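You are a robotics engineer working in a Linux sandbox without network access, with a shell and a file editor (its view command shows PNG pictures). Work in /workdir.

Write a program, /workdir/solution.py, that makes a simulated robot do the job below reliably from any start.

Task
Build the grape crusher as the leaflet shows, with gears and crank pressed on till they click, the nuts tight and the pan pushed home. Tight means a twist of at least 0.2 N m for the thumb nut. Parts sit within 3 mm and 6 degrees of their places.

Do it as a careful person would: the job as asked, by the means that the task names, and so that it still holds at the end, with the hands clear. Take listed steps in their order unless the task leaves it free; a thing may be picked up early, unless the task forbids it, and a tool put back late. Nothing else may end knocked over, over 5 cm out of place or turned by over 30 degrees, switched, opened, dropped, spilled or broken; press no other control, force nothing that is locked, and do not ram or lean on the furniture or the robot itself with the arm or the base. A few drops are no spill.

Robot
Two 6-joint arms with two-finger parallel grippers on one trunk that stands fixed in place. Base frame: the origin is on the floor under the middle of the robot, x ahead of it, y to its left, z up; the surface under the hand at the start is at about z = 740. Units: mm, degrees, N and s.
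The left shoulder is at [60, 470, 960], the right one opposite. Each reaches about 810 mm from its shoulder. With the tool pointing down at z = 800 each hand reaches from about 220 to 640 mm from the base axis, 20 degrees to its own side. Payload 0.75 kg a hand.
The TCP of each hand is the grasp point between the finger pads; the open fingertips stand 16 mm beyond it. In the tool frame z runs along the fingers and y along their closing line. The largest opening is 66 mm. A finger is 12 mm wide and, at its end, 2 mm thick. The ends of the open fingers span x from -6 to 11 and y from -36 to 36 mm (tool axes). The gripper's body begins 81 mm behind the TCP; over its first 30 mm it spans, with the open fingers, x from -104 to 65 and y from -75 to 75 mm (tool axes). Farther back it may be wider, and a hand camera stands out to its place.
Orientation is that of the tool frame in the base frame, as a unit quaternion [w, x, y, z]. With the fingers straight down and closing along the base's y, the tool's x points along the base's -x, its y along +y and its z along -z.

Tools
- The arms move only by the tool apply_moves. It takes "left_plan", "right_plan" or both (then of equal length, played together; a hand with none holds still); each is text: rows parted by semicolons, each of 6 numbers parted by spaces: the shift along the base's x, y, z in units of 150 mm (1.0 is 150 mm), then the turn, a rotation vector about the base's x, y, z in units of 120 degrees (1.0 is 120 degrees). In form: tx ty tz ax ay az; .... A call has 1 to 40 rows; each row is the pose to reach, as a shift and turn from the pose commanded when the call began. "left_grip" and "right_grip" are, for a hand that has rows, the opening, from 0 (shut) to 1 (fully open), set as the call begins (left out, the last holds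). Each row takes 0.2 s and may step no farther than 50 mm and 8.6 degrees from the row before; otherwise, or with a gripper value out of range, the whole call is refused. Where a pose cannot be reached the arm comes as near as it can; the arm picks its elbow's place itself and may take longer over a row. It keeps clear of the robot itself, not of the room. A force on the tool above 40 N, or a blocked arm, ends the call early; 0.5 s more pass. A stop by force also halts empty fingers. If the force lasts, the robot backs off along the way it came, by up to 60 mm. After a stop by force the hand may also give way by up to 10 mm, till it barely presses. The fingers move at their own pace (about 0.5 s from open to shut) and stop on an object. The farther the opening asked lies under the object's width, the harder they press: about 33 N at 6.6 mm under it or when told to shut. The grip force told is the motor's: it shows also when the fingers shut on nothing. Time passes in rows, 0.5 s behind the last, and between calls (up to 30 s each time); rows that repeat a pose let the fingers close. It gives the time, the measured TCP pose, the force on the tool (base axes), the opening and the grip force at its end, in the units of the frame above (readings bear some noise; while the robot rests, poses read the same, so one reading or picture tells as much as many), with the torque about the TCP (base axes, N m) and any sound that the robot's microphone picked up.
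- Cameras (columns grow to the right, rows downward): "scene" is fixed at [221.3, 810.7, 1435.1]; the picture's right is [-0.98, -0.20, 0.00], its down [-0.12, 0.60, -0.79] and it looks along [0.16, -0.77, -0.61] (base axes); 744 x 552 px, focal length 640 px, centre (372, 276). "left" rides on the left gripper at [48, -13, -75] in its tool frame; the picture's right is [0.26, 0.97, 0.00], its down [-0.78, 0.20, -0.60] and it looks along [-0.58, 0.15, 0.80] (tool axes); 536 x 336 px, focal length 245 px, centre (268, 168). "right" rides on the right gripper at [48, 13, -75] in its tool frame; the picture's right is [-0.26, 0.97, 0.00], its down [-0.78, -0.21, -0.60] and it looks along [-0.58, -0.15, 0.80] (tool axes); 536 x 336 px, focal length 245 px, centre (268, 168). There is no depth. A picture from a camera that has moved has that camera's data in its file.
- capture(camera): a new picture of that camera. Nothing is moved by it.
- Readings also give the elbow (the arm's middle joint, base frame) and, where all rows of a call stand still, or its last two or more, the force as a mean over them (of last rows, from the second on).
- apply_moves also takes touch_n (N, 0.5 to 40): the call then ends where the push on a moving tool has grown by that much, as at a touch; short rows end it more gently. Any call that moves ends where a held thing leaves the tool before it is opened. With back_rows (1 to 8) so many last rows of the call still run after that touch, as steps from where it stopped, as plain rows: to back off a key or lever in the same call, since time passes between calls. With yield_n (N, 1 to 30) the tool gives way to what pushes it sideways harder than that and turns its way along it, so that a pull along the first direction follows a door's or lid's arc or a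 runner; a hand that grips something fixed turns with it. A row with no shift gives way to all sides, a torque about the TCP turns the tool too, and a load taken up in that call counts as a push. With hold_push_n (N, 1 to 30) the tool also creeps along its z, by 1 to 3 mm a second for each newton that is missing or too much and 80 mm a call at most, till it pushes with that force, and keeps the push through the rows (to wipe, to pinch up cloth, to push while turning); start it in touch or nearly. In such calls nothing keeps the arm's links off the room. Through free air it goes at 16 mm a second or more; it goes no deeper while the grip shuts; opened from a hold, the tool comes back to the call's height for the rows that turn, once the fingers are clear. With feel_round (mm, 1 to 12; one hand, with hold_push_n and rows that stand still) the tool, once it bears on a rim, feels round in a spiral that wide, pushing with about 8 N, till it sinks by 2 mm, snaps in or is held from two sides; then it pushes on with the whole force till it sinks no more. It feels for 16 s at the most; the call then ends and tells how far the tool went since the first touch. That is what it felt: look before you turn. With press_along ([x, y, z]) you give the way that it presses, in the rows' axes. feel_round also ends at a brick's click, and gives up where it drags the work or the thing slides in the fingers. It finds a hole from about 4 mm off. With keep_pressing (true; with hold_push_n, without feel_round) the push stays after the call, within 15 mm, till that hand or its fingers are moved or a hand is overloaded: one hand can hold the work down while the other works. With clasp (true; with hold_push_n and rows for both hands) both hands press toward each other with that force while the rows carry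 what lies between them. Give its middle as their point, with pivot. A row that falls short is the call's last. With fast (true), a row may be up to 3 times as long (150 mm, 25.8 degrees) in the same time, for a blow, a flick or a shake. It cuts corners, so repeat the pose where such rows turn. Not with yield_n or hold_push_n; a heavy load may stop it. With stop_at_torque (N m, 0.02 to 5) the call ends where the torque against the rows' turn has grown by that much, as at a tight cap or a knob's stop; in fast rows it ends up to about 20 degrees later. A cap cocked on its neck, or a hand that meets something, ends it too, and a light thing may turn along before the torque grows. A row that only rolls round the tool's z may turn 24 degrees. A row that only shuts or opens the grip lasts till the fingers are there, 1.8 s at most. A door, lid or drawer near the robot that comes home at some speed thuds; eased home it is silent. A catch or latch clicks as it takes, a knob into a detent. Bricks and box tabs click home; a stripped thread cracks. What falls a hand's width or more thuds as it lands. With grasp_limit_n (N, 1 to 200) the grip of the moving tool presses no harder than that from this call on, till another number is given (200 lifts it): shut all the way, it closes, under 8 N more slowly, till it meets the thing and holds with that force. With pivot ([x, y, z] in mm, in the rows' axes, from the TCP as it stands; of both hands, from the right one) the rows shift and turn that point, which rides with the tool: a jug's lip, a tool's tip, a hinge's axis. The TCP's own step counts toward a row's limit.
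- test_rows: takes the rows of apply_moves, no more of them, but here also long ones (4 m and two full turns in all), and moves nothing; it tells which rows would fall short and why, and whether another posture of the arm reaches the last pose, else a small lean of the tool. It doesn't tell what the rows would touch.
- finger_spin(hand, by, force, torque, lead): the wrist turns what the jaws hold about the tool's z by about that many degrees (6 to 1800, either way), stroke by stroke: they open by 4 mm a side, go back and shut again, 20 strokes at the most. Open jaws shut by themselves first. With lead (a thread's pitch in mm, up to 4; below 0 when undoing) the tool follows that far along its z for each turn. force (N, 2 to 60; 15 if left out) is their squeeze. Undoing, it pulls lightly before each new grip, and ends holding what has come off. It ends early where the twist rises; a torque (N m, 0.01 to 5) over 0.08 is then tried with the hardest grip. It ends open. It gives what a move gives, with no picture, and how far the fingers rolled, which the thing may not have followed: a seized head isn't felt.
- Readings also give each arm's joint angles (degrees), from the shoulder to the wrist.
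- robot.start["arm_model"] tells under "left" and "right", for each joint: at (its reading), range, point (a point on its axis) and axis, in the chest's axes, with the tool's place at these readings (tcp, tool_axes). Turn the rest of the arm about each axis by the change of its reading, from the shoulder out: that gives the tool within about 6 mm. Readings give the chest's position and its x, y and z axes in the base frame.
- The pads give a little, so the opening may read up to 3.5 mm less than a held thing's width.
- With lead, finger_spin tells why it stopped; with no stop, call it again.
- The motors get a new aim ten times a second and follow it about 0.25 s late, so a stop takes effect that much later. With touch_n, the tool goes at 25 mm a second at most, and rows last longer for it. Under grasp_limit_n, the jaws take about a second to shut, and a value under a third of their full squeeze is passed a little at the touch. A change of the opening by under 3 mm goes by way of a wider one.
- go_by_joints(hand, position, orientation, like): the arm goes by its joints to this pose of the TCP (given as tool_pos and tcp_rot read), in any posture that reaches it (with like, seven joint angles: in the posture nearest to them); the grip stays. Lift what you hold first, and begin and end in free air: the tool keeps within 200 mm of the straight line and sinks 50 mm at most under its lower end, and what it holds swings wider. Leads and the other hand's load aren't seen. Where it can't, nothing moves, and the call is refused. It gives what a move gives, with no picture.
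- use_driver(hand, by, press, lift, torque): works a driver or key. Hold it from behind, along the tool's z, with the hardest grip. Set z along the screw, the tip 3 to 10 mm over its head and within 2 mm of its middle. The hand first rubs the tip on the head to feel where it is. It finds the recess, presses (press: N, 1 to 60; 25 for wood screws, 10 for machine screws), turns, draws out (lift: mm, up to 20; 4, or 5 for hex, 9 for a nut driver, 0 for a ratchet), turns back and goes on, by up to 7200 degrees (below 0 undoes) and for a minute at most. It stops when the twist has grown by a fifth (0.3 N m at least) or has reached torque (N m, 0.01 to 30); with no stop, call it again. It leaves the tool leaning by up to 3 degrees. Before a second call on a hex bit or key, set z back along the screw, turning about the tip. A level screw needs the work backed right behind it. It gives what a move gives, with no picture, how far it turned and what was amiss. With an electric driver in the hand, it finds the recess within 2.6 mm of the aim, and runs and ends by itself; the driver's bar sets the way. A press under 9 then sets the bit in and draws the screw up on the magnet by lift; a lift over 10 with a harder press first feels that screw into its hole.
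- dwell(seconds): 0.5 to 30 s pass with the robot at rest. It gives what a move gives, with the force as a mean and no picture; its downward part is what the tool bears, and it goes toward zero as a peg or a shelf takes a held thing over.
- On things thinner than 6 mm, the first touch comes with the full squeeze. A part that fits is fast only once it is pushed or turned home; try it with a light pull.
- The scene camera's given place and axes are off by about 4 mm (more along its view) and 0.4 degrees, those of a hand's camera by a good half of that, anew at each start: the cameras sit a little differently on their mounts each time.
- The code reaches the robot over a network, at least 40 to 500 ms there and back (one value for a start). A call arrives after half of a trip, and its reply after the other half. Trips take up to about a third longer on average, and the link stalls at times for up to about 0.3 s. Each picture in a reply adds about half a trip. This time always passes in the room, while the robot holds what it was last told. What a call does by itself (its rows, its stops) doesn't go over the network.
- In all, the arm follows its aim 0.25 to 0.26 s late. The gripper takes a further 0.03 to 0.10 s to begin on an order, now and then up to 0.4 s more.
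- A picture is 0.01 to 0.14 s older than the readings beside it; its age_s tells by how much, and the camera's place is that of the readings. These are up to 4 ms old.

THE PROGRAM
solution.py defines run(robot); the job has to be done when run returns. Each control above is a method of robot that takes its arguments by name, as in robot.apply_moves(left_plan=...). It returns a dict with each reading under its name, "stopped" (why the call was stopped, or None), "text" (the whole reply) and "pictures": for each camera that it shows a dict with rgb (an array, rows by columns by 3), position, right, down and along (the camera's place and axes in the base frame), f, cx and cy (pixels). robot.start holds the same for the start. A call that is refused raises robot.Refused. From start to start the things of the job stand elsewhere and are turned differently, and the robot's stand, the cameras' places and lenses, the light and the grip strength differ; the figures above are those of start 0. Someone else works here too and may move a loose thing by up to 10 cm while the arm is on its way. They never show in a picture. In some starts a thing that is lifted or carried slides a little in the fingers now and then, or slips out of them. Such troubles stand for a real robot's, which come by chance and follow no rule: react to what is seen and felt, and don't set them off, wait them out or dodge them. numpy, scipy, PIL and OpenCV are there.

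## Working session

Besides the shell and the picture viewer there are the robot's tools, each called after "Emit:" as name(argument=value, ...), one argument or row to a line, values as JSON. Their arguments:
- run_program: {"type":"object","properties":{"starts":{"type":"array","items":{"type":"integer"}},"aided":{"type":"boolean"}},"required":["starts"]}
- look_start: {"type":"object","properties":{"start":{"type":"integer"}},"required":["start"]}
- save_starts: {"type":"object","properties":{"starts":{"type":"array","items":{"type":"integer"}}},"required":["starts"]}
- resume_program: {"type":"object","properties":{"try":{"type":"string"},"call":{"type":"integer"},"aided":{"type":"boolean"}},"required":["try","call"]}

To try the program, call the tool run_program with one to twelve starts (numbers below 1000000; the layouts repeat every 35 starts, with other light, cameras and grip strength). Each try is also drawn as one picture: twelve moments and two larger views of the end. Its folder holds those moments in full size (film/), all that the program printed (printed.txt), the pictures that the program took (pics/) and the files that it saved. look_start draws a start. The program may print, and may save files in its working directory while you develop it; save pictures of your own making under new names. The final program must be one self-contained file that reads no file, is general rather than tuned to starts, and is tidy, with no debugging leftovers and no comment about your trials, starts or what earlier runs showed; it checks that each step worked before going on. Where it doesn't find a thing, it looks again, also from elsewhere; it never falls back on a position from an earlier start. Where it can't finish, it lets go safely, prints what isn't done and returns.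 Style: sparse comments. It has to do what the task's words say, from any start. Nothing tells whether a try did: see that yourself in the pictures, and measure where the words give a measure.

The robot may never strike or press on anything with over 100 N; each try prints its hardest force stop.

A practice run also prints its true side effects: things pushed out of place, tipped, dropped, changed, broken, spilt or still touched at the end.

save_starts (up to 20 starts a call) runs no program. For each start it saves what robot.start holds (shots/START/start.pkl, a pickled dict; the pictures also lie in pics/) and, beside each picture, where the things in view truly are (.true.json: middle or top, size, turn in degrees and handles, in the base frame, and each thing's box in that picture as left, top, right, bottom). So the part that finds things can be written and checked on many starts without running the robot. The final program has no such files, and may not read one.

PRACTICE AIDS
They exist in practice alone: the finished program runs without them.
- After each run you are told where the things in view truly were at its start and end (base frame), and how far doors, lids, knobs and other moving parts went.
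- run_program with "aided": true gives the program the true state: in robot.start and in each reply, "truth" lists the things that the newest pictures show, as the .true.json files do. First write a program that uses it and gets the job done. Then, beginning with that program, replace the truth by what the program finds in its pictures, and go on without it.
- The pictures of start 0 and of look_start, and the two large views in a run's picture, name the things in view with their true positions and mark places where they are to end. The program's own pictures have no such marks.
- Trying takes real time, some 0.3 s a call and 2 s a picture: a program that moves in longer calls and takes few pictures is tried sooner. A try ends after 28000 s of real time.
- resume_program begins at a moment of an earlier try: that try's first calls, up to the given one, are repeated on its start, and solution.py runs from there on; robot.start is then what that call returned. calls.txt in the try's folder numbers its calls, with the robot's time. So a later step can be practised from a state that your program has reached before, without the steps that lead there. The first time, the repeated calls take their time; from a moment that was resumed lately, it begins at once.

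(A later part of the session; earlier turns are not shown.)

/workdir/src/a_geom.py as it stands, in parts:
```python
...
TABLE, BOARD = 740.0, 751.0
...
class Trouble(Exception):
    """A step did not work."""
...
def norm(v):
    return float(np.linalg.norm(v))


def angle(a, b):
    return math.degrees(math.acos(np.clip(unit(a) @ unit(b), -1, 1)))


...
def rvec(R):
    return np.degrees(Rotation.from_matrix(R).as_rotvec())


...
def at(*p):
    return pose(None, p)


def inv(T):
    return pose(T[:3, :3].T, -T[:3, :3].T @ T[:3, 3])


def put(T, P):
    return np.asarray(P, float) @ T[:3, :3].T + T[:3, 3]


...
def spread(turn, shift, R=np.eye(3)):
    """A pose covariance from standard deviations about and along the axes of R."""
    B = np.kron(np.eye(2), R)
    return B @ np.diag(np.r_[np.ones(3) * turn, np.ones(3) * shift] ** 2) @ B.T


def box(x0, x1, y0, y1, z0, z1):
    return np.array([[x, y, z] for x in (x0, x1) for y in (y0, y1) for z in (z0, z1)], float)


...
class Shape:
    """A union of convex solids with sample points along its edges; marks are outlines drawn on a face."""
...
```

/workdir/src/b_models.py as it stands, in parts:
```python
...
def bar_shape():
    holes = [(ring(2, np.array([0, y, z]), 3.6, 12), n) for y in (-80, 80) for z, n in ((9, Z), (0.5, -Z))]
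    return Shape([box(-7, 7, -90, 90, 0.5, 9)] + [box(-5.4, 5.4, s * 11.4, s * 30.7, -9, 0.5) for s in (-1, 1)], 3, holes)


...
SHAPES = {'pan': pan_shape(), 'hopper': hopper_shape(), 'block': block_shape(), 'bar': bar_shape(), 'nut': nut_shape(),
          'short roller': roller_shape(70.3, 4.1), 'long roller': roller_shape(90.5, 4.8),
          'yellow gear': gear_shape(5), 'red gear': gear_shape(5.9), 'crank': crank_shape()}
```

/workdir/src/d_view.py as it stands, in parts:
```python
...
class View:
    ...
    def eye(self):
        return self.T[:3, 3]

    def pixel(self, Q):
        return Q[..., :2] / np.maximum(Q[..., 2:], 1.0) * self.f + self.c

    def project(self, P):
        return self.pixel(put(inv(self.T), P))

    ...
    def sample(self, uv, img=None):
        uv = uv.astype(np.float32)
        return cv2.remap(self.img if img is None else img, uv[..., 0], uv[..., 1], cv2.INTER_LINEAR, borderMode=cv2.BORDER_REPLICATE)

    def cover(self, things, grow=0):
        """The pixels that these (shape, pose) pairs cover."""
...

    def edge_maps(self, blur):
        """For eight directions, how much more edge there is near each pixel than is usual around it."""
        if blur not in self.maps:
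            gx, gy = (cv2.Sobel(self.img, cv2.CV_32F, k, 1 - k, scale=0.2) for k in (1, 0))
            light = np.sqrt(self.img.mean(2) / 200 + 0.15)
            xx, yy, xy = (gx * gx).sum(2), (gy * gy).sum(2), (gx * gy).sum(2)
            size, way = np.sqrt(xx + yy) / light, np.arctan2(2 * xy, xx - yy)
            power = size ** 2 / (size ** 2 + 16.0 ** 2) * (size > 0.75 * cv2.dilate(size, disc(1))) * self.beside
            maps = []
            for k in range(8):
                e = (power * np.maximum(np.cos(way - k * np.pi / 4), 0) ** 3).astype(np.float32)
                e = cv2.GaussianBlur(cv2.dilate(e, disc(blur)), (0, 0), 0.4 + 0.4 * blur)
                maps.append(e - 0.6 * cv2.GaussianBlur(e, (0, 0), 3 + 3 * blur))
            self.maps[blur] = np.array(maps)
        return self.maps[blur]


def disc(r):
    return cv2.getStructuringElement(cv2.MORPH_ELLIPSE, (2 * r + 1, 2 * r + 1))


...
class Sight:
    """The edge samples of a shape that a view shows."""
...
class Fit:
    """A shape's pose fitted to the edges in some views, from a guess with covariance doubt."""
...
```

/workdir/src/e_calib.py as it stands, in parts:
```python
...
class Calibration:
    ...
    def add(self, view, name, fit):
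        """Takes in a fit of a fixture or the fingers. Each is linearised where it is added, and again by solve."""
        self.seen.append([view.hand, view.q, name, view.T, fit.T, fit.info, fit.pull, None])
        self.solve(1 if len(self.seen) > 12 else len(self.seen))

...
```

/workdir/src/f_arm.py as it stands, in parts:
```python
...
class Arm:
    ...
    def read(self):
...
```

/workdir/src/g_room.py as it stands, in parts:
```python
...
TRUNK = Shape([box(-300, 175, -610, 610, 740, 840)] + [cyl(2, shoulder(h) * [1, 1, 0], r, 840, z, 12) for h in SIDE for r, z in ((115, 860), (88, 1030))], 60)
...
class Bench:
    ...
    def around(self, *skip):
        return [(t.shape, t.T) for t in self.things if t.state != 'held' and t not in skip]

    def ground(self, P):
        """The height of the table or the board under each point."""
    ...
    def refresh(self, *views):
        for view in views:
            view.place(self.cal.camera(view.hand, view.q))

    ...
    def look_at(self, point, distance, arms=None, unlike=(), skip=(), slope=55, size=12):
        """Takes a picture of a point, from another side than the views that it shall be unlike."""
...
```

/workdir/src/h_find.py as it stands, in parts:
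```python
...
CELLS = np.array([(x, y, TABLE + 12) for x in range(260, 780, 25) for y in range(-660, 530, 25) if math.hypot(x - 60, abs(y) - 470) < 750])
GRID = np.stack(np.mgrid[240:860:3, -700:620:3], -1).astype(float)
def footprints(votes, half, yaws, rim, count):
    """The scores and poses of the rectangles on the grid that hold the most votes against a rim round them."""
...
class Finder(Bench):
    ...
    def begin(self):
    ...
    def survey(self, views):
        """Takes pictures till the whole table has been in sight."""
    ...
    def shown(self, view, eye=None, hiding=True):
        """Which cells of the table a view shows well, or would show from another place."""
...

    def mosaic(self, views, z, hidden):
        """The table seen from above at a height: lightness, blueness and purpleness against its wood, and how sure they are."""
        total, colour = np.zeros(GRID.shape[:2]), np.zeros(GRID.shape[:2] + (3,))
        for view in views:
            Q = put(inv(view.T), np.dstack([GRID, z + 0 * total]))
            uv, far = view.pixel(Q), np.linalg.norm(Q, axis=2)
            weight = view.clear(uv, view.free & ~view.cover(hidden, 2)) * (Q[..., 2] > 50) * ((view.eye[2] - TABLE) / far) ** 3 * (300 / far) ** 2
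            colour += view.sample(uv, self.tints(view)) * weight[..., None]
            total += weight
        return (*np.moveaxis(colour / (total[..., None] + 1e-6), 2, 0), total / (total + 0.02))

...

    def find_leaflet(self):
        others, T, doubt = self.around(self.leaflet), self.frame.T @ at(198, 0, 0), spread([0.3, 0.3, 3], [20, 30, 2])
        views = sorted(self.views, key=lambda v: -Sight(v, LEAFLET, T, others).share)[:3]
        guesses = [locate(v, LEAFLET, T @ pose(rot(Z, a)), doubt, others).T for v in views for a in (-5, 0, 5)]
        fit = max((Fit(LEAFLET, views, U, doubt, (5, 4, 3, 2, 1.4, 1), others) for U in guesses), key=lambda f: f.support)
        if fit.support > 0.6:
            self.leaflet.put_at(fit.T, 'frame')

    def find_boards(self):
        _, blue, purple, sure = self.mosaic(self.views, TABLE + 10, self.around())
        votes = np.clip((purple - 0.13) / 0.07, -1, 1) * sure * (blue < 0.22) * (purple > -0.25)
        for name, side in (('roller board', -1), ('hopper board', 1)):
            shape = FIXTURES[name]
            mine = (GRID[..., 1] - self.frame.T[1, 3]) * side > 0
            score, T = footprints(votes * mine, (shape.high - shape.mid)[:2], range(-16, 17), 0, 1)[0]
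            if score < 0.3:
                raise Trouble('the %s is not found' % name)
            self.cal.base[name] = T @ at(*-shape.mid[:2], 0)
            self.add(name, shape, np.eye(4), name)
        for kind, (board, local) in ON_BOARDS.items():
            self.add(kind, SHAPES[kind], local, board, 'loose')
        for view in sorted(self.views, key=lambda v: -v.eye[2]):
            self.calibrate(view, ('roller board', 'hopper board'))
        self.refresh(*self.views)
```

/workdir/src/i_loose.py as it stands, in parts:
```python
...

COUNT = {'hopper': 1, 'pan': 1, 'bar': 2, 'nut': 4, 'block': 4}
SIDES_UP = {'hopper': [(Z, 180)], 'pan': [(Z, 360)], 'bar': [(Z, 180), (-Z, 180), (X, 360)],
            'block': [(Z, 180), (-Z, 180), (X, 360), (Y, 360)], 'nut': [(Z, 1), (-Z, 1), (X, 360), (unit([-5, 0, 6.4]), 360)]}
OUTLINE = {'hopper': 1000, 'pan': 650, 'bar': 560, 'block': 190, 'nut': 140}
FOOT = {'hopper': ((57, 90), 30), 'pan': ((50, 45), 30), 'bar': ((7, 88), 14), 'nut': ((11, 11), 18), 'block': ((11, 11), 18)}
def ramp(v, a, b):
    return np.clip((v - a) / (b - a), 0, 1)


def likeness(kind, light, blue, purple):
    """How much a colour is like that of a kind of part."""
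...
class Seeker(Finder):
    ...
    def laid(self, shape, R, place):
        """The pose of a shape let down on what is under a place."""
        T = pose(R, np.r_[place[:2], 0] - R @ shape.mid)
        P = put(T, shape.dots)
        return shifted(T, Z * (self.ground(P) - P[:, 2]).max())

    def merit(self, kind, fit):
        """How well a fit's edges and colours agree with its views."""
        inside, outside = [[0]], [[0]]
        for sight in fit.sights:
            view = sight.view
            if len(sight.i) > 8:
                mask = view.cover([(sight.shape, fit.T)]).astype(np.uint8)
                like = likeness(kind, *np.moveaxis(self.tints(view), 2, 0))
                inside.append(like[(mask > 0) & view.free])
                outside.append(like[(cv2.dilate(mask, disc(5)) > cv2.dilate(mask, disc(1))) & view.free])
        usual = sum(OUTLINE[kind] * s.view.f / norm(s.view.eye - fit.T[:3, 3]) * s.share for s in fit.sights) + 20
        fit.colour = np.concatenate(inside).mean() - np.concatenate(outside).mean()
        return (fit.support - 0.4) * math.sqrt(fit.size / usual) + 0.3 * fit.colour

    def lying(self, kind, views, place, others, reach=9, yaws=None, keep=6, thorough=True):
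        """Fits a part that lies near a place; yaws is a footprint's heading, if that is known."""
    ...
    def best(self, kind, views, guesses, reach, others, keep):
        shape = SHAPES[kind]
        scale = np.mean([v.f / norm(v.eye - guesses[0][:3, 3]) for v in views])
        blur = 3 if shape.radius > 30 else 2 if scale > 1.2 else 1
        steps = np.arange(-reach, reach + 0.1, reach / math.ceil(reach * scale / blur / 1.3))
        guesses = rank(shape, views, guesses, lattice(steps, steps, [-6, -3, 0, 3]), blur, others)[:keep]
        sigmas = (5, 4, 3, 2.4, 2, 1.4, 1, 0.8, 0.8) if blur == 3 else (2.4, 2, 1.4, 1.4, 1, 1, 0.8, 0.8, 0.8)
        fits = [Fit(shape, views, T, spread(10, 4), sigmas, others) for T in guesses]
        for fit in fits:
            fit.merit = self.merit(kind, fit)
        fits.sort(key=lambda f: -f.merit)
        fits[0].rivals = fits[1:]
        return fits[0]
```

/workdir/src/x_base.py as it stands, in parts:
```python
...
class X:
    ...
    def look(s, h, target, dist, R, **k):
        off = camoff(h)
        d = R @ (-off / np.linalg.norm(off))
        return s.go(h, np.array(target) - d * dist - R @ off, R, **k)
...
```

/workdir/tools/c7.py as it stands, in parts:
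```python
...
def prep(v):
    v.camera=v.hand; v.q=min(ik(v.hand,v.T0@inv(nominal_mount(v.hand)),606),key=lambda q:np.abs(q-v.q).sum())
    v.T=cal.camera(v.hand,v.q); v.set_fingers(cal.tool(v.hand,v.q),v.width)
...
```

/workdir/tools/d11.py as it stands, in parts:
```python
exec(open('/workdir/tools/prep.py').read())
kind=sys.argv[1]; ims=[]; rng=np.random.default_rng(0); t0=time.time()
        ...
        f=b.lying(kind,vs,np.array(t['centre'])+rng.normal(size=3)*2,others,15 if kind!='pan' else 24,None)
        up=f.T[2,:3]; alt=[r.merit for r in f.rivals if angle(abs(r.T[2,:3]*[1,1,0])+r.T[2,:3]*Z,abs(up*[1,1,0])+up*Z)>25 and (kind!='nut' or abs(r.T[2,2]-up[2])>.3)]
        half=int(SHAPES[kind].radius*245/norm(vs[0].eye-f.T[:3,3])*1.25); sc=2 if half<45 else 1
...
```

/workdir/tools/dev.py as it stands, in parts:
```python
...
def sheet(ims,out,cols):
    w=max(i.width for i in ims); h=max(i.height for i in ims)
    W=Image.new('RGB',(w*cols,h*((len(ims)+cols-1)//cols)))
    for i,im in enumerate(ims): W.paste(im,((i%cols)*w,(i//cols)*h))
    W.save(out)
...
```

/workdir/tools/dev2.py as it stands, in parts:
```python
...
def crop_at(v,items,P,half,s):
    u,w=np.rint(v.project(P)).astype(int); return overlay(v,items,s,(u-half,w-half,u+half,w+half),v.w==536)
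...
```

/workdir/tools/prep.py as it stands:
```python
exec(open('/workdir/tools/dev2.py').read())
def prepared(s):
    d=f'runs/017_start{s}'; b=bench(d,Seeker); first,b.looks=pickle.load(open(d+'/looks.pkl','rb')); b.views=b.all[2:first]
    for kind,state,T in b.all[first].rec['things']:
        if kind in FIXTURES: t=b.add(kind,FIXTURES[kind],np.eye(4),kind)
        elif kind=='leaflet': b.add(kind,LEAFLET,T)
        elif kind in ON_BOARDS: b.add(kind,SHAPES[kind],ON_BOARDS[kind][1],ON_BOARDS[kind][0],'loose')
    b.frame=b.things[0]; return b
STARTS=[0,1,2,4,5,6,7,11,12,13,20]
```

View /workdir/v/f.png

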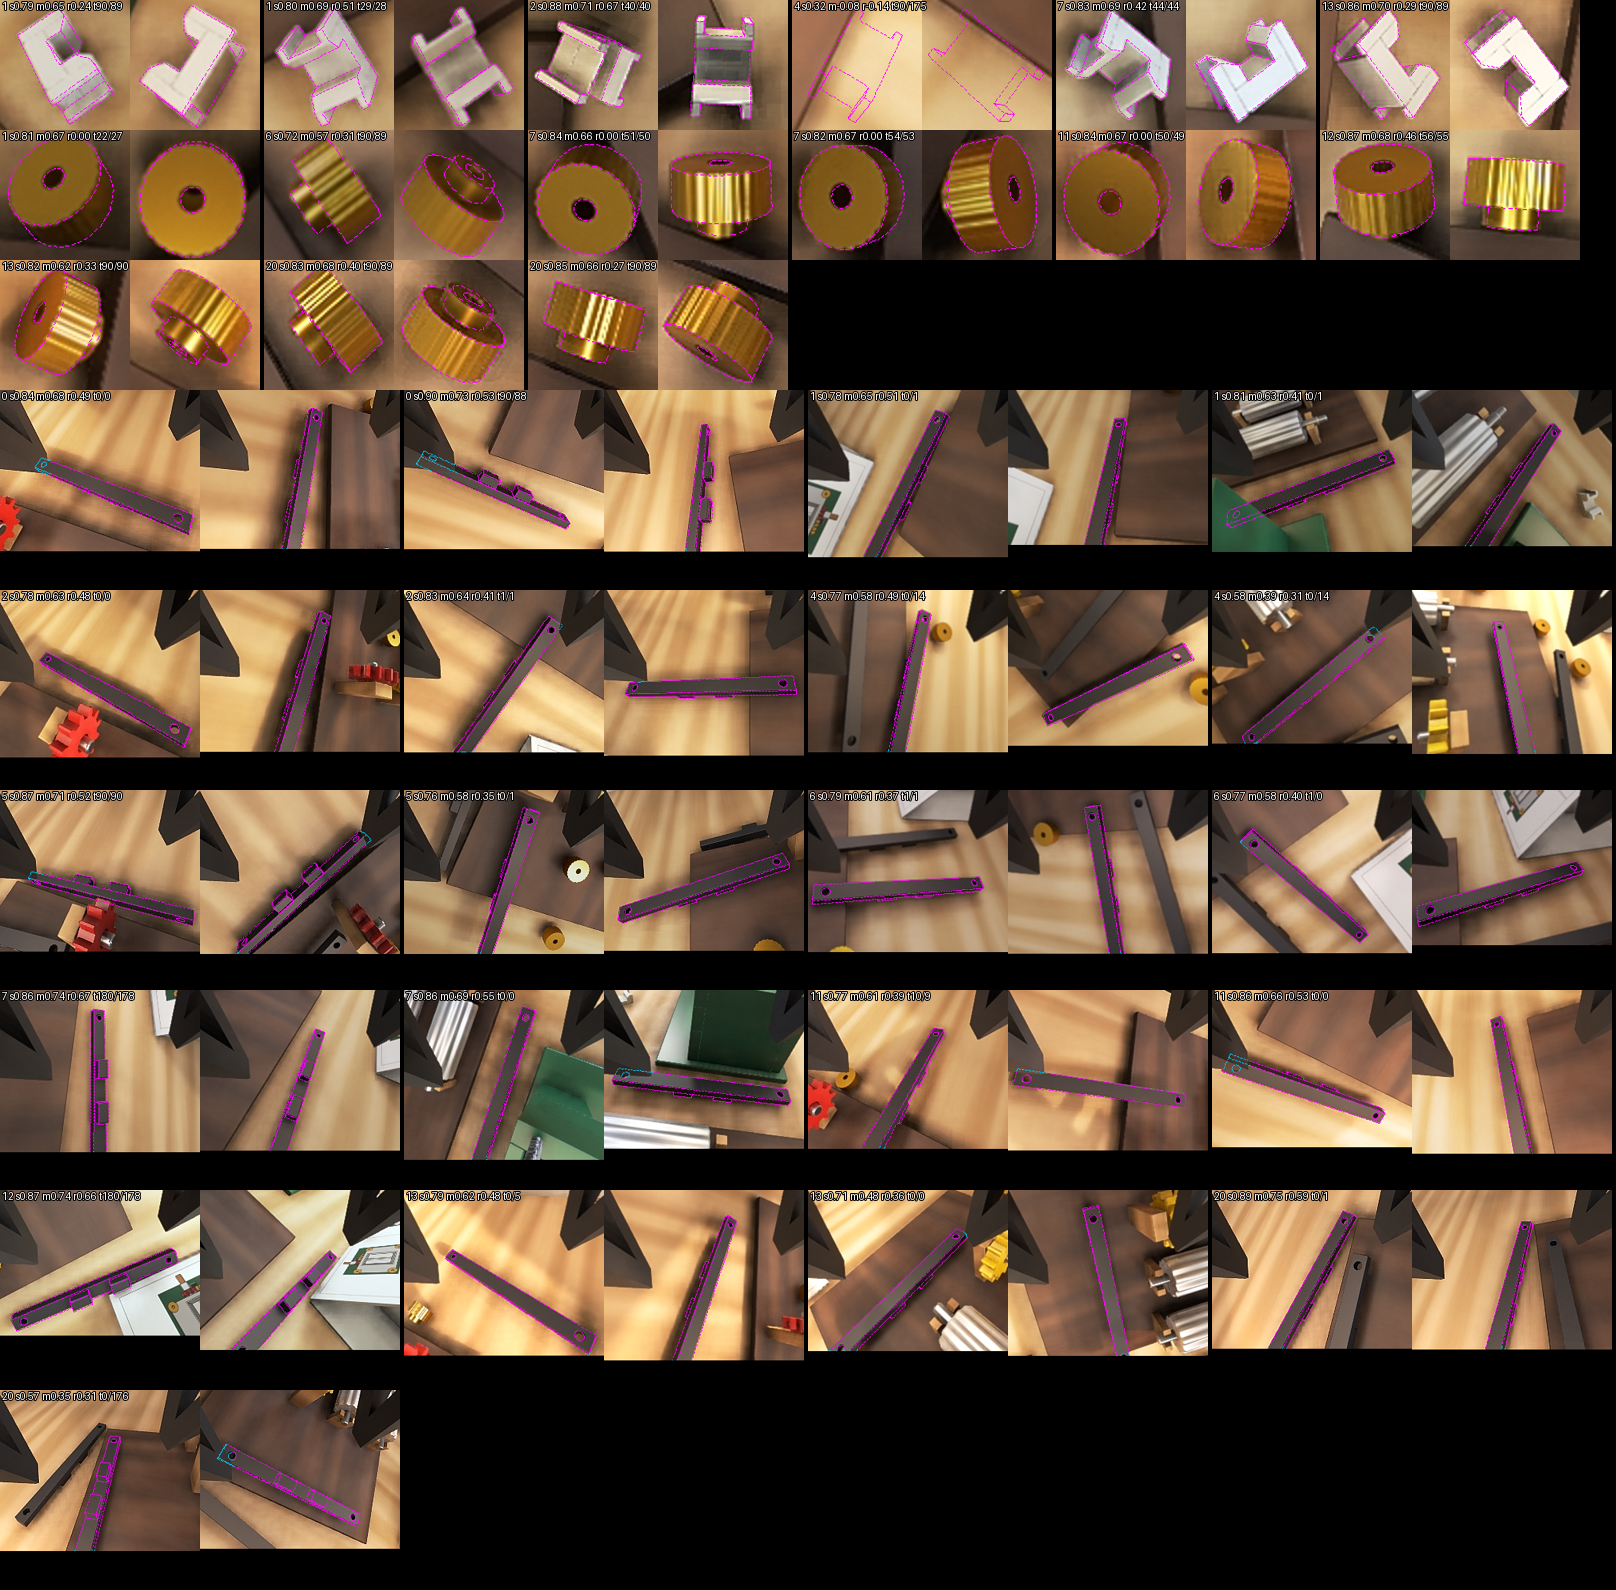

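View /workdir/v/g.png

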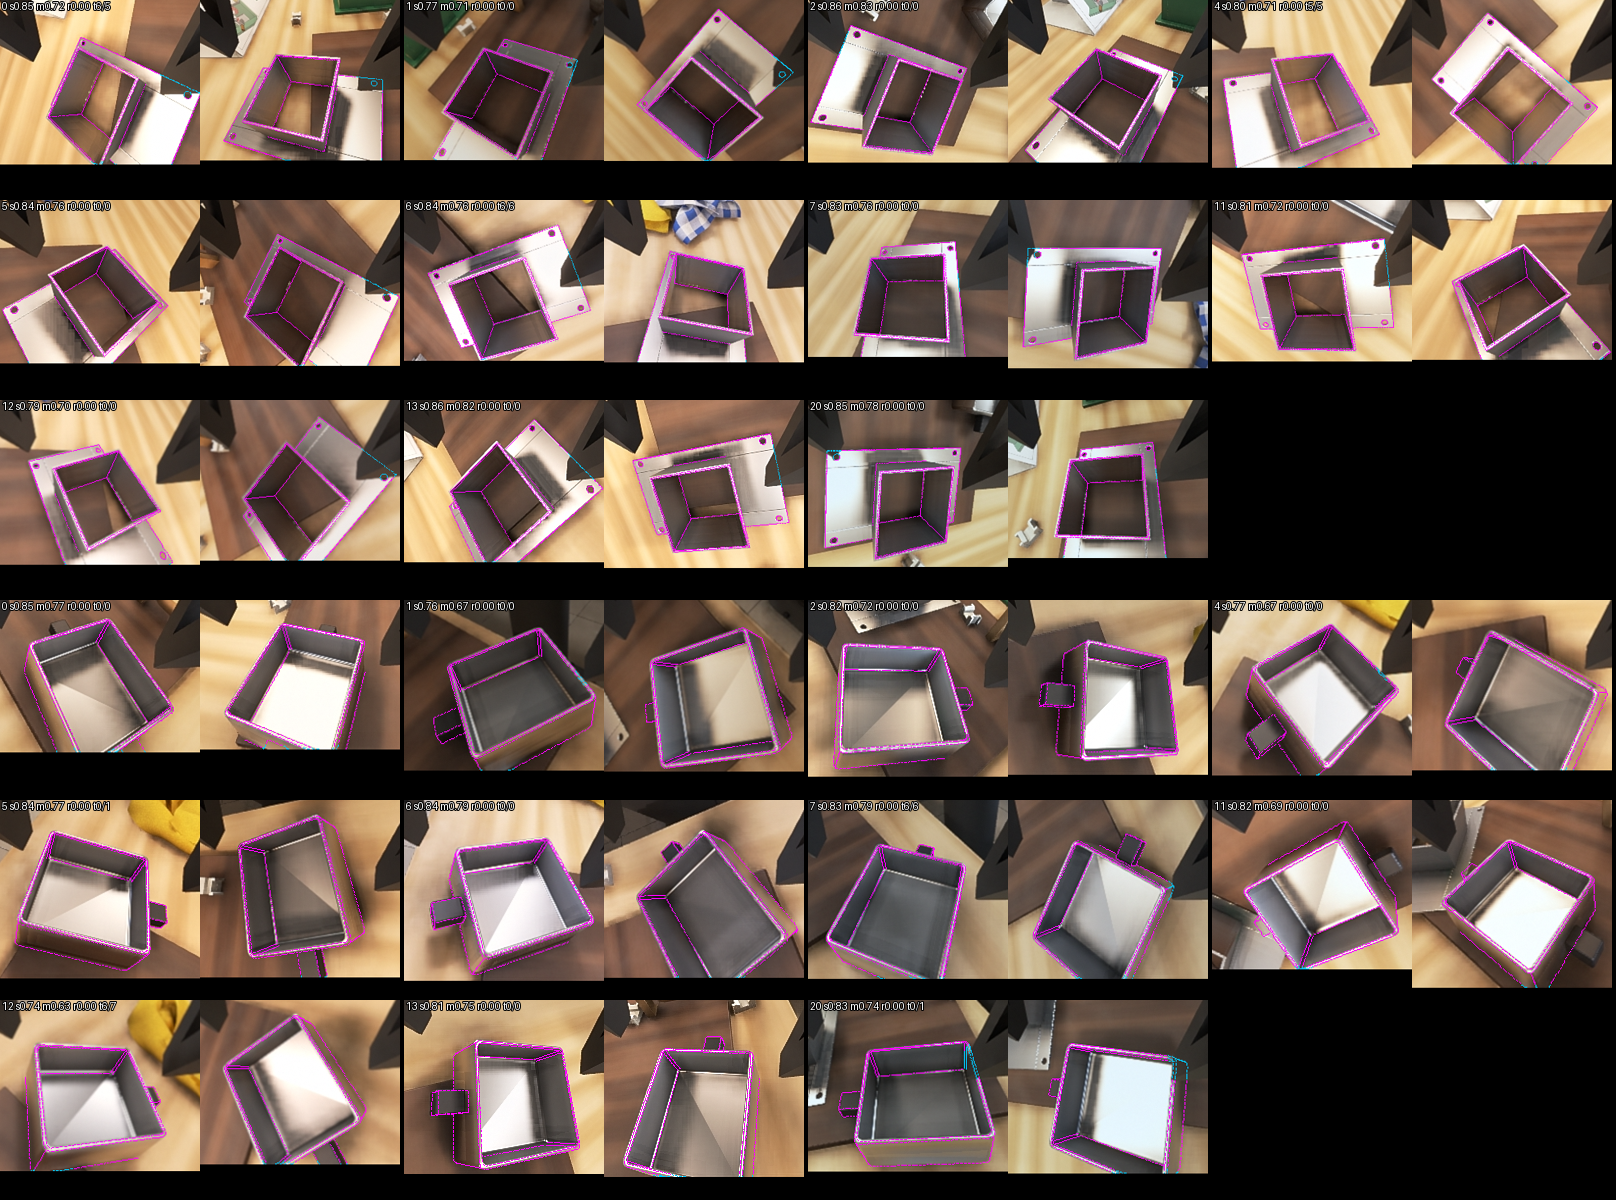

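```bash
cd /workdir && python3 - <<'EOF'
s=open('src/i_loose.py').read()
s=s.replace("        return (fit.support - 0.4) * math.sqrt(fit.size / usual) + 0.3 * fit.colour",
"""        P = put(fit.T, SHAPES[kind].dots)
        afloat = abs((P[:, 2] - self.ground(P)).min())
        return (fit.support - 0.4) * math.sqrt(fit.size / usual) + 0.3 * fit.colour - 0.015 * np.clip(afloat - 2, 0, 8)""")
s=s.replace("Fit(shape, views, T, spread(10, 4), sigmas, others)","Fit(shape, views, T, spread([5, 2, 5] if kind == 'bar' else 10, 4, T[:3, :3]), sigmas, others)")
s+='''
    def spot(self, kind, views, count):
        """The likeliest parts of a kind in some views, among what no known thing explains."""
        others = self.around()
        hidden = [(t.shape, t.T) for t in self.things if t.state != 'held' and not t.kind.endswith('board')]
        *tints, sure = self.mosaic(views, self.ground(np.dstack([GRID, 0 * GRID[..., 0]])) + 10, hidden)
        sure *= (GRID[..., 0] > self.frame.T[0, 3] - 250) & (GRID[..., 1] > self.wall)
        half, rim = FOOT[kind]
        yaws, fits = {'bar': range(0, 180, 3), 'pan': range(0, 180, 10), 'hopper': range(0, 180, 10)}.get(kind, [0]), []
        for score, T in footprints(likeness(kind, *tints) * sure, np.array(half), yaws, rim, 2 * count + 4):
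            T = self.laid(SHAPES[kind], T[:3, :3], T[:3, 3])
            clear = {v: Sight(v, SHAPES[kind], T, others).share * (v.eye[2] - TABLE) / norm(v.eye - T[:3, 3]) ** 2 for v in views}
            good = [v for v in sorted(views, key=lambda v: -clear[v])[:3] if clear[v] > 0.4 * max(clear.values())]
            if score > 0.15 and good:
                reach = {'bar': 18, 'pan': 30, 'hopper': 24}.get(kind, 7)
                fits.append(self.lying(kind, good, put(T, SHAPES[kind].mid), others, reach, rvec(T[:3, :3])[2] if kind == 'bar' else None, 4, False))
        found = []
        for fit in sorted(fits, key=lambda f: -f.merit):
            if all(norm(fit.T[:3, 3] - f.T[:3, 3]) > 17 for f in found):
                found.append(fit)
        return found
'''
open('src/i_loose.py','w').write(s)
EOF
cat > tools/d12.py <<'EOF'
exec(open('/workdir/tools/prep.py').read())
for s in STARTS[int(sys.argv[1])::2]:
    b=prepared(s); t0=time.time(); out=[]
    for kind,n in COUNT.items():
        fs=b.spot(kind,b.views,n); tr=[np.array(t['centre']) for k,t,_ in b.looks if k==kind]
        def tag(f):
            d=min(norm((put(f.T,SHAPES[kind].mid)-p)[:2]) for p in tr); return '%.2f%s'%(f.merit,'*' if d<17 else '(%d,%d)'%tuple(f.T[:2,3]))
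        out.append(kind[:2]+'%d '%len(tr)+' '.join(tag(f) for f in fs[:n+1]))
        for f in fs[:n]: b.add(kind,SHAPES[kind],f.T,None,'loose')
    print(s,' | '.join(out),'%.0fs'%(time.time()-t0))
EOF
python3 tools/d12.py 0 > /tmp/o0 & python3 tools/d12.py 1 > /tmp/o1; wait; cat /tmp/o0 /tmp/o1; python3 tools/d11.py bar v/c.png
```

```text
0 ho1 0.76* 0.27(346,311) | pa1 0.74* 0.19(540,564) | ba2 0.75* 0.71* 0.32(524,-527) | nu4 0.75* 0.72* 0.65* 0.64* 0.25(507,554) | bl4 0.67* 0.56* 0.46* 0.33(524,506) 0.15(535,561) 15s
2 ho1 0.85* 0.21(370,342) | pa1 0.68* 0.23(536,565) | ba2 0.70* 0.66* 0.28(385,-484) | nu3 0.70* 0.70(387,-378) 0.70* 0.69* 0.30(358,614) | bl4 0.73* 0.62* 0.53* 0.43(602,575) 0.41(527,511) 11s
5 ho1 0.82* 0.15(377,349) | pa1 0.83* 0.23(601,558) | ba2 0.64* 0.35(585,-469) 0.08(271,-283) | nu3 0.75* 0.72(458,-418) 0.68* 0.65* 0.27(381,568) | bl4 0.71* 0.65* 0.63* 0.55* 0.35(570,463) 14s
7 ho1 0.84* 0.07(394,381) | pa1 0.80* 0.22(601,553) | ba2 0.70* 0.67* 0.13(267,-285) | nu4 0.67* 0.67* 0.64* 0.63* 0.19(372,611) | bl4 0.73* 0.70* 0.63* 0.34(564,457) 0.28(524,568) 16s
12 ho1 0.68* 0.15(427,465) | pa1 0.60* 0.15(579,593) | ba2 0.74* 0.67* 0.30(302,-515) | nu4 0.79* 0.69* 0.68* 0.66* 0.31(542,607) | bl4 0.79* 0.67* 0.54* 0.51* 0.29(747,-226) 14s
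20 ho1 0.84* 0.13(411,447) | pa1 0.69* -0.18(656,-331) | ba2 0.73* 0.45* 0.37(665,-420) | nu4 0.74* 0.71* 0.63* 0.63* 0.41(530,588) | bl4 0.70* 0.65* 0.63* 0.62* -0.15(561,159) 14s
1 ho1 0.74* 0.12(352,226) | pa1 0.67* 0.41* | ba2 0.71* 0.65* 0.22(286,-556) | nu4 0.72* 0.58* 0.57* 0.43* 0.21(481,571) | bl4 0.69* 0.67* 0.64* 0.63* 0.28(579,417) 13s
4 ho1 0.76* 0.13(436,369) | pa1 0.69* 0.27(605,600) | ba2 0.65* 0.49* 0.32(670,-309) | nu3 0.68* 0.68* 0.60* 0.54(560,-176) 0.23(429,599) | bl4 0.67* 0.65* 0.61* 0.60* 0.33(580,513) 14s
6 ho1 0.79* 0.17(380,272) | pa1 0.79* 0.23(616,562) | ba2 0.58* 0.57* 0.13(277,-283) | nu3 0.67(296,-302) 0.63* 0.29* 0.24(381,615) 0.18(552,509) | bl4 0.67* 0.59* 0.52* 0.51* 0.34(533,569) 14s
11 ho1 0.77* 0.26(664,594) | pa1 0.73* 0.30(664,588) | ba2 0.66* 0.65* 0.28(732,-473) | nu3 0.74(578,-486) 0.69* 0.68* 0.65* 0.41(578,527) | bl4 0.66* 0.66* 0.65* 0.59* 0.35(621,514) 15s
13 ho1 0.90* 0.18(390,337) | pa1 0.78* 0.23(606,593) | ba2 0.69* 0.45* 0.33(570,-568) | nu4 0.71* 0.66* 0.64* 0.62* 0.24(536,524) | bl4 0.73* 0.72* 0.71* 0.62* 0.28(557,586) 15s
21 14.169919967651367
```

```bash
cd /workdir && cat > tools/d13.py <<'EOF'
exec(open('/workdir/tools/prep.py').read())
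ims=[]
for s,kind in ((0,'block'),(2,'block'),(7,'block'),(5,'bar'),(6,'nut')):
    b=prepared(s)
    for k in ('hopper','pan'): b.add(k,SHAPES[k],b.spot(k,b.views,1)[0].T,None,'loose')
    fs=b.spot(kind,b.views,COUNT[kind])
    for k,t,_ in b.looks:
        if k!=kind: continue
        p=np.array(t['centre']); m=[(i,round(f.merit,2),round(f.support,2)) for i,f in enumerate(fs) if norm((f.T[:3,3]-p)[:2])<(17 if kind!='bar' else 60)]
        if not m or m[0][1]<.42:
            T=at(*p); sh=SHAPES[kind]; vs=sorted(b.views,key=lambda v:-Sight(v,sh,T,b.around()).share*(v.eye[2]-740)/norm(v.eye-p)**2)[:4]
            print(s,kind,p,t['tilt'],m,[(round(Sight(v,sh,T,b.around()).share,2),int(norm(v.eye-p))) for v in vs])
            ims+=[crop_at(v,[],p,60,2) for v in vs[:3]]
sheet(ims,'v/a.png',6)
EOF
python3 tools/d13.py
```

```text
0 block [442.  83. 748.] 0 [] [(np.float64(1.0), 330), (np.float64(1.0), 372), (np.float64(1.0), 384), (np.float64(0.78), 339)]
2 block [274. 121. 757.] 40 [(7, np.float64(0.25), np.float64(0.55))] [(np.float64(0.94), 330), (np.float64(0.94), 355), (np.float64(0.93), 472), (np.float64(0.95), 500)]
7 block [464.  69. 752.] 44 [(5, np.float64(0.24), np.float64(0.67))] [(np.float64(1.0), 325), (np.float64(1.0), 327), (np.float64(1.0), 322), (np.float64(1.0), 376)]
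5 bar [ 622. -465.  760.] 0 [(1, np.float64(0.35), np.float64(0.67))] [(np.float64(1.0), 327), (np.float64(0.67), 289), (np.float64(1.0), 585), (np.float64(0.48), 446)]
6 nut [ 398. -535.  752.] 90 [(2, np.float64(0.29), np.float64(0.57))] [(np.float64(1.0), 341), (np.float64(1.0), 400), (np.float64(0.53), 343), (np.float64(0.0), 731)]
6 nut [ 635. -460.  759.] 0 [] [(np.float64(1.0), 272), (np.float64(1.0), 339), (np.float64(0.64), 290), (np.float64(1.0), 587)]
```

View /workdir/v/a.png

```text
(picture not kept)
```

```bash
cd /workdir && python3 - <<'EOF'
s=open('src/h_find.py').read()
a=s.index("    def mosaic("); b=s.index("    def find_leaflet")
s=s[:a]+'''    def mosaic(self, views, z, hidden, paint):
        """The table from above at a height, from what paint makes of each view; it fades to zero where it was not seen."""
        total, colour = np.zeros(GRID.shape[:2]), 0
        for view in views:
            Q = put(inv(view.T), np.dstack([GRID, z + 0 * total]))
            uv, far = view.pixel(Q), np.linalg.norm(Q, axis=2)
            weight = view.clear(uv, view.free & ~view.cover(hidden, 2)) * (Q[..., 2] > 50) * ((view.eye[2] - TABLE) / far) ** 3 * (300 / far) ** 2
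            colour += view.sample(uv, paint(view).astype(np.float32)) * weight
            total += weight
        return colour / (total + 0.02)

    def tints(self, view):
        """Lightness, blueness and purpleness against the table's wood."""
        if view.hand not in self.wood:
            seen = np.vstack([v.sample(v.project(CELLS[None, self.shown(v)]))[0] for v in self.views if v.hand == view.hand and self.shown(v).any()])
            r, g, b = seen.T
            seen = seen[(r > 1.2 * b) & (r > 1.08 * g) & (2.2 * b > g)]
            self.wood[view.hand] = np.median(seen[seen[:, 1] > np.percentile(seen[:, 1], 55)], 0)
        if 'tints' not in view.maps:
            r, g, b = np.moveaxis(np.log((view.img + 6) / (self.wood[view.hand] + 6)), 2, 0)
            view.maps['tints'] = g, b - r, r + b - 2 * g
        return view.maps['tints']

'''+s[b:]
s=s.replace('''        _, blue, purple, sure = self.mosaic(self.views, TABLE + 10, self.around())
        votes = np.clip((purple - 0.13) / 0.07, -1, 1) * sure * (blue < 0.22) * (purple > -0.25)
''','''        def brown(view):
            _, blue, purple = self.tints(view)
            return np.clip((purple - 0.13) / 0.07, -1, 1) * (blue < 0.22) * (purple > -0.25)

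        votes = self.mosaic(self.views, TABLE + 10, self.around(), brown)
''')
open('src/h_find.py','w').write(s)
s=open('src/i_loose.py').read()
s=s.replace("likeness(kind, *np.moveaxis(self.tints(view), 2, 0))","likeness(kind, *self.tints(view))")
s=s.replace("            fit.merit = self.merit(kind, fit)\n        fits.sort(key=lambda f: -f.merit)\n        fits[0].rivals = fits[1:]\n        return fits[0]\n",
"            fit.kind, fit.merit = kind, self.merit(kind, fit)\n        return max(fits, key=lambda f: f.merit)\n")
s=s.replace("COUNT = {'hopper': 1, 'pan': 1, 'bar': 2, 'nut': 4, 'block': 4}","COUNT = {'hopper': 1, 'pan': 1, 'bar': 2, 'nut': 4, 'block': 4}\nALIKE = [('hopper',), ('pan',), ('bar',), ('nut', 'block')]\nNEAR = {'hopper': 270, 'pan': 240, 'bar': 225, 'nut': 150, 'block': 150}")
s=s[:s.index("    def spot(")]+'''    def spot(self, kinds, views, count):
        """The likeliest parts of some kinds in some views, among what no known thing explains."""
        def paint(view):
            like = np.max([likeness(k, *self.tints(view)) for k in kinds], 0)
            return like if len(kinds) == 1 else 0.6 * like + 0.5 * cv2.GaussianBlur(view.edge_power()[0], (0, 0), 1.5)

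        def cloth(view):
            _, blue, purple = self.tints(view)
            return (blue > 0.62) | (purple < -0.25)

        kind, others, z = kinds[0], self.around(), self.ground(np.dstack([GRID, GRID[..., 0]])) + 10
        hidden = [(t.shape, t.T) for t in self.things if t.state != 'held' and not t.kind.endswith('board')]
        votes = self.mosaic(views, z, hidden, paint) * (GRID[..., 0] > self.frame.T[0, 3] - 250) * (GRID[..., 1] > self.wall)
        if len(kinds) > 1:
            votes *= ramp(cv2.blur(self.mosaic(views, z, hidden, cloth), (27, 27)), 0.36, 0.24)
        half, rim = FOOT[kind]
        yaws, fits = {'bar': range(0, 180, 3), 'nut': [0]}.get(kind, range(0, 180, 10)), []
        for score, T in footprints(votes, np.array(half), yaws, rim, count):
            T = self.laid(SHAPES[kind], T[:3, :3], T[:3, 3])
            clear = {v: Sight(v, SHAPES[kind], T, others).share * (v.eye[2] - TABLE) / norm(v.eye - T[:3, 3]) ** 2 for v in views}
            good = [v for v in sorted(views, key=lambda v: -clear[v])[:3] if clear[v] > 0.4 * max(clear.values())]
            if score > 0.12 and good:
                reach, yaw = {'bar': 24, 'pan': 30, 'hopper': 24}.get(kind, 7), rvec(T[:3, :3])[2] if kind == 'bar' else None
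                fit = max((self.lying(k, good, put(T, SHAPES[kind].mid), others, reach, yaw, 4, False) for k in kinds), key=lambda f: f.merit)
                fits.append((fit.merit + 0.4 * score, fit))
        return [fit for _, fit in sorted(fits, key=lambda f: -f[0])]

    def inspect(self, kinds, T, thing=None):
        """Takes two close looks at a place and fits the part that lies there, if one does."""
        shape, views = SHAPES[kinds[0]], []
        middle = put(T, shape.mid)
        for _ in range(2):
            views.append(self.look_at(middle, NEAR[kinds[0]], None, views, [thing], 60, min(shape.radius, 45)))
        self.refresh(*views)
        reach = {'bar': 36, 'pan': 24, 'hopper': 20}.get(kinds[0], 12)
        fit = max((self.lying(k, views, middle, self.around(thing), reach) for k in kinds), key=lambda f: f.merit)
        if fit.merit < 0.5 and fit.support > 0.5:
            views.append(self.look_at(put(fit.T, shape.mid), NEAR[kinds[0]], None, views, [thing], 45, min(shape.radius, 45)))
            fit = max((self.lying(k, views, put(fit.T, shape.mid), self.around(thing), reach) for k in kinds), key=lambda f: f.merit)
        return fit if fit.merit > (0.3 if fit.kind == 'bar' else 0.42) and fit.support > 0.55 else None

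    def missing(self, kinds):
        return [k for k in kinds for _ in range(COUNT[k] - sum(t.kind == k for t in self.things))]

    def gather(self, views):
        """Adds the missing parts that these views show; a doubtful one gets a closer look."""
        def known(fit):
            return any(t.kind in COUNT and norm(t.T[:3, 3] - fit.T[:3, 3]) < 16 for t in self.things if t.state != 'held')

        for kinds in ALIKE:
            for fit in self.spot(kinds, views, 2 * len(self.missing(kinds)) + 4) if self.missing(kinds) else ():
                if self.missing(kinds) and fit.merit > 0.1 and not known(fit):
                    if fit.merit < 0.5 or fit.kind not in self.missing(kinds):
                        fit = self.inspect(kinds, fit.T)
                    if fit and fit.kind in self.missing(kinds) and not known(fit):
                        self.add(fit.kind, SHAPES[fit.kind], fit.T, None, 'loose')

    def recover(self, place):
        """Looks for missing parts round a place, then all over the table."""
        place, views = np.r_[place[:2], TABLE + 10], []
        for attempt in range(5):
            if not self.missing(COUNT):
                return
            if attempt < 3:
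                views.append(self.look_at(place, 330, None, views, (), 68, 70))
            self.gather(views if attempt < 3 else self.survey([]))
        if self.missing(COUNT):
            raise Trouble('not found: ' + ', '.join(self.missing(COUNT)))

    def take_stock(self):
        self.begin()
        self.gather(self.views)
        for _ in range(2):
            if self.missing(COUNT):
                self.gather(self.survey([]))
'''
open('src/i_loose.py','w').write(s)
s=open('src/d_view.py').read()
a=s.index("    def edge_maps("); b=s.index("            maps = []\n")
s=s[:a]+'''    def edge_power(self):
        """How surely each pixel lies on an edge, and twice the direction across it."""
        gx, gy = (cv2.Sobel(self.img, cv2.CV_32F, k, 1 - k, scale=0.2) for k in (1, 0))
        xx, yy, xy = (gx * gx).sum(2), (gy * gy).sum(2), (gx * gy).sum(2)
        size = np.sqrt((xx + yy) / (self.img.mean(2) / 200 + 0.15))
        return size ** 2 / (size ** 2 + 16.0 ** 2) * (size > 0.75 * cv2.dilate(size, disc(1))) * self.beside, np.arctan2(2 * xy, xx - yy)

    def edge_maps(self, blur):
        """For eight directions, how much more edge there is near each pixel than is usual around it."""
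        if blur not in self.maps:
            power, way = self.edge_power()
'''+s[b:]
open('src/d_view.py','w').write(s)
EOF
cat > tools/d12.py <<'EOF'
exec(open('/workdir/tools/prep.py').read())
for s in STARTS[int(sys.argv[1])::2]:
    b=prepared(s); t0=time.time(); out=[]
    for kinds in ALIKE:
        n=len(b.missing(kinds)); fs=b.spot(kinds,b.views,2*n+4); tr=[(k,np.array(t['centre'])) for k,t,_ in b.looks if k in kinds]
        def tag(f):
            d,k=min((norm((put(f.T,SHAPES[f.kind].mid)-p)[:2]),k) for k,p in tr); return '%.2f%s'%(f.merit,('*' if k==f.kind else '?') if d<17 else '(%s%d,%d)'%(f.kind[0],*f.T[:2,3]))
        out.append(kinds[0][:2]+'%d '%len(tr)+' '.join(tag(f) for f in fs[:n+(2 if n>2 else n-1)]))
        for f in fs[:n]: b.add(f.kind,SHAPES[f.kind],f.T,None,'loose')
    print(s,' | '.join(out),'%.0fs'%(time.time()-t0))
EOF
python3 tools/d12.py 0 > /tmp/o0 & python3 tools/d12.py 1 > /tmp/o1; wait; cat /tmp/o0 /tmp/o1
```

```text
0 ho1 0.76* | pa1 0.75* | ba2 0.71* 0.75* 0.32(b522,-526) | nu8 0.75* 0.72* 0.64* 0.65* 0.66* 0.56* 0.54* 0.45(b604,574) 0.46* 0.34(b529,510) 16s
2 ho1 0.85* | pa1 0.68* | ba2 0.70* 0.66* 0.28(b387,-485) | nu7 0.73* 0.70(n387,-378) 0.70* 0.69* 0.70* 0.63* 0.53* 0.43(b602,575) 0.34(b531,514) 0.38(b561,541) 15s
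5 ho1 0.82* | pa1 0.83* | ba2 0.64* 0.35(b585,-469) 0.33(b435,-271) | nu7 0.75* 0.72(n458,-418) 0.71* 0.68* 0.65* 0.65* 0.63* 0.55* 0.39(b604,566) 0.35(b570,463) 16s
7 ho1 0.84* | pa1 0.79* | ba2 0.70* 0.67* 0.24(b413,-229) | nu8 0.73* 0.67* 0.70* 0.67* 0.64* 0.63* 0.63* 0.35(b564,457) 0.36(b619,574) 0.36(n688,581) 17s
12 ho1 0.68* | pa1 0.61* | ba2 0.67* 0.74* 0.29(b311,-514) | nu8 0.79* 0.79* 0.67* 0.69* 0.68* 0.66* 0.54* 0.52* 0.49(b579,564) 0.29(b747,-226) 18s
20 ho1 0.84* | pa1 0.69* | ba2 0.73* 0.45* 0.41(b666,-414) | nu8 0.74* 0.71* 0.70* 0.65* 0.62* 0.63* 0.63* 0.63* 0.41(b566,561) 0.32(n389,614) 17s
1 ho1 0.74* | pa1 0.67* | ba2 0.71* 0.65* 0.25(b443,-405) | nu8 0.72* 0.65* 0.67* 0.69* 0.63* 0.57* 0.59* 0.43* 0.27(b550,564) 0.30(b701,489) 13s
4 ho1 0.76* | pa1 0.69* | ba2 0.65* 0.48* 0.13(b608,-424) | nu7 0.68* 0.68* 0.67* 0.64* 0.61* 0.60* 0.60* 0.54(n560,-176) 0.33(b581,513) 0.35(b621,546) 17s
6 ho1 0.79* | pa1 0.79* | ba2 0.58* 0.57* 0.41(b766,-401) | nu7 0.67(n296,-302) 0.66* 0.63* 0.59* 0.52* 0.51* 0.51* 0.30* 0.30(b574,460) 0.29(b610,561) 16s
11 ho1 0.77* | pa1 0.73* | ba2 0.66* 0.65* 0.35(b731,-461) | nu7 0.74(n578,-486) 0.66* 0.69* 0.68* 0.66* 0.65* 0.65* 0.59* 0.34(b620,514) 0.32(n694,576) 16s
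13 ho1 0.90* | pa1 0.78* | ba2 0.69* 0.45* 0.34(b567,-567) | nu8 0.73* 0.72* 0.71* 0.66* 0.71* 0.64* 0.62* 0.59* 0.39(n698,574) 0.38(b576,505) 18s
```

```bash
cd /workdir && python3 - <<'EOF'
s=open('src/i_loose.py').read()
s=s.replace("            votes *= ramp(cv2.blur(self.mosaic(views, z, hidden, cloth), (27, 27)), 0.36, 0.24)\n",
"""            patches = cv2.morphologyEx((self.mosaic(views, z, hidden, cloth) > 0.35).astype(np.uint8), cv2.MORPH_CLOSE, disc(7))
            votes *= 1 - 0.8 * cv2.dilate(cv2.erode(patches, disc(8)), disc(18))
""").replace("(blue > 0.62)","(blue > 0.6)")
open('src/i_loose.py','w').write(s)
s=open('src/b_models.py').read()
s=s.replace("    return Shape([box(-7, 7, -90, 90, 0.5, 9)] + [box(-5.4, 5.4, s * 11.4, s * 30.7, -9, 0.5) for s in (-1, 1)], 3, holes)",
"""    shape = Shape([box(-7, 7, -90, 90, 0.5, 9)] + [box(-5.4, 5.4, s * 11.4, s * 30.7, -9, 0.5) for s in (-1, 1)], 3, holes)
    shape.length[np.abs(shape.P[:, 1]) > 75] *= 2.5
    return shape""")
open('src/b_models.py','w').write(s)
s=open('src/i_loose.py').read()
s=s.replace("'bar': 560","'bar': 820")
open('src/i_loose.py','w').write(s)
s=open('tools/d11.py').read()
s=s.replace("up=f.T[2,:3]; alt=[r.merit for r in f.rivals if","up=f.T[2,:3]; print('%d:%.2f/%.2f/%d-%d'%(s,f.support,f.merit,t['tilt'],angle(up,Z)),end=' '); alt=[r.merit for r in [] if")
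open('tools/d11.py','w').write(s)
EOF
python3 tools/d12.py 0 > /tmp/o0 & python3 tools/d12.py 1 > /tmp/o1; wait; cat /tmp/o0 /tmp/o1 | cut -d'|' -f3-; python3 tools/d11.py bar v/c.png
```

```text
 ba2 0.70* 0.67* 0.26(b523,-527) | nu8 0.75* 0.72* 0.64* 0.65* 0.66* 0.56* 0.54* 0.45(b604,574) 0.46* 0.36(b530,510) 17s
 ba2 0.69* 0.66* 0.28(b389,-485) | nu7 0.73* 0.70(n387,-378) 0.70* 0.69* 0.70* 0.63* 0.53* 0.41(b602,574) 0.35(b644,577) 0.29? 16s
 ba2 0.65* 0.32(b585,-469) 0.33(b433,-271) | nu7 0.75* 0.72(n458,-418) 0.71* 0.68* 0.65* 0.65* 0.63* 0.55* -0.04(b278,-674) -0.04(b278,-590) 17s
 ba2 0.69* 0.67* 0.10(b499,-532) | nu8 0.73* 0.67* 0.70* 0.67* 0.64* 0.63* 0.63* 0.45* 0.33* 0.23? 19s
 ba2 0.67* 0.72* 0.21(b300,-515) | nu8 0.79* 0.79* 0.67* 0.69* 0.68* 0.66* 0.54* 0.52* 0.29(b747,-226) 0.31(b763,-223) 18s
 ba2 0.71* 0.48* 0.35(b666,-413) | nu8 0.74* 0.71* 0.70* 0.65* 0.62* 0.63* 0.63* 0.63* 0.31(n600,584) 0.00(n714,-208) 19s
 ba2 0.69* 0.65* 0.21(b285,-521) | nu8 0.72* 0.65* 0.67* 0.69* 0.63* 0.57* 0.59* 0.43* 0.33(b543,575) 0.42* 15s
 ba2 0.64* 0.49* 0.10(b607,-415) | nu7 0.68* 0.68* 0.67* 0.64* 0.61* 0.60* 0.60* 0.54(n560,-176) 0.20(n654,576) 0.15* 17s
 ba2 0.56* 0.53* 0.31(b768,-402) | nu7 0.67(n296,-302) 0.66* 0.63* 0.59* 0.52* 0.51* 0.51* 0.34(n697,537) 0.30* 0.23(b707,553) 15s
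 ba2 0.66* 0.64* 0.21(b690,565) | nu7 0.74(n578,-486) 0.66* 0.69* 0.68* 0.66* 0.65* 0.65* 0.59* 0.36(b629,513) 0.32(n694,576) 16s
 ba2 0.67* 0.47* 0.25(b567,-567) | nu8 0.73* 0.72* 0.71* 0.66* 0.71* 0.64* 0.62* 0.59* 0.39(n698,574) 0.39(b581,504) 17s
0:0.85/0.68/0-0 0:0.90/0.70/90-88 1:0.79/0.64/0-1 1:0.82/0.62/0-1 2:0.80/0.64/0-0 2:0.83/0.62/1-1 4:0.77/0.62/0-2 4:0.68/0.48/0-0 5:0.74/0.54/90-89 5:0.77/0.58/0-1 6:0.77/0.58/1-0 6:0.77/0.57/1-0 7:0.87/0.72/180-178 7:0.87/0.68/0-0 11:0.76/0.55/10-8 11:0.87/0.65/0-0 12:0.88/0.72/180-178 13:0.80/0.63/0-2 13:0.72/0.48/0-0 20:0.89/0.73/0-0 20:0.64/0.34/0-3 21 16.41292929649353
```

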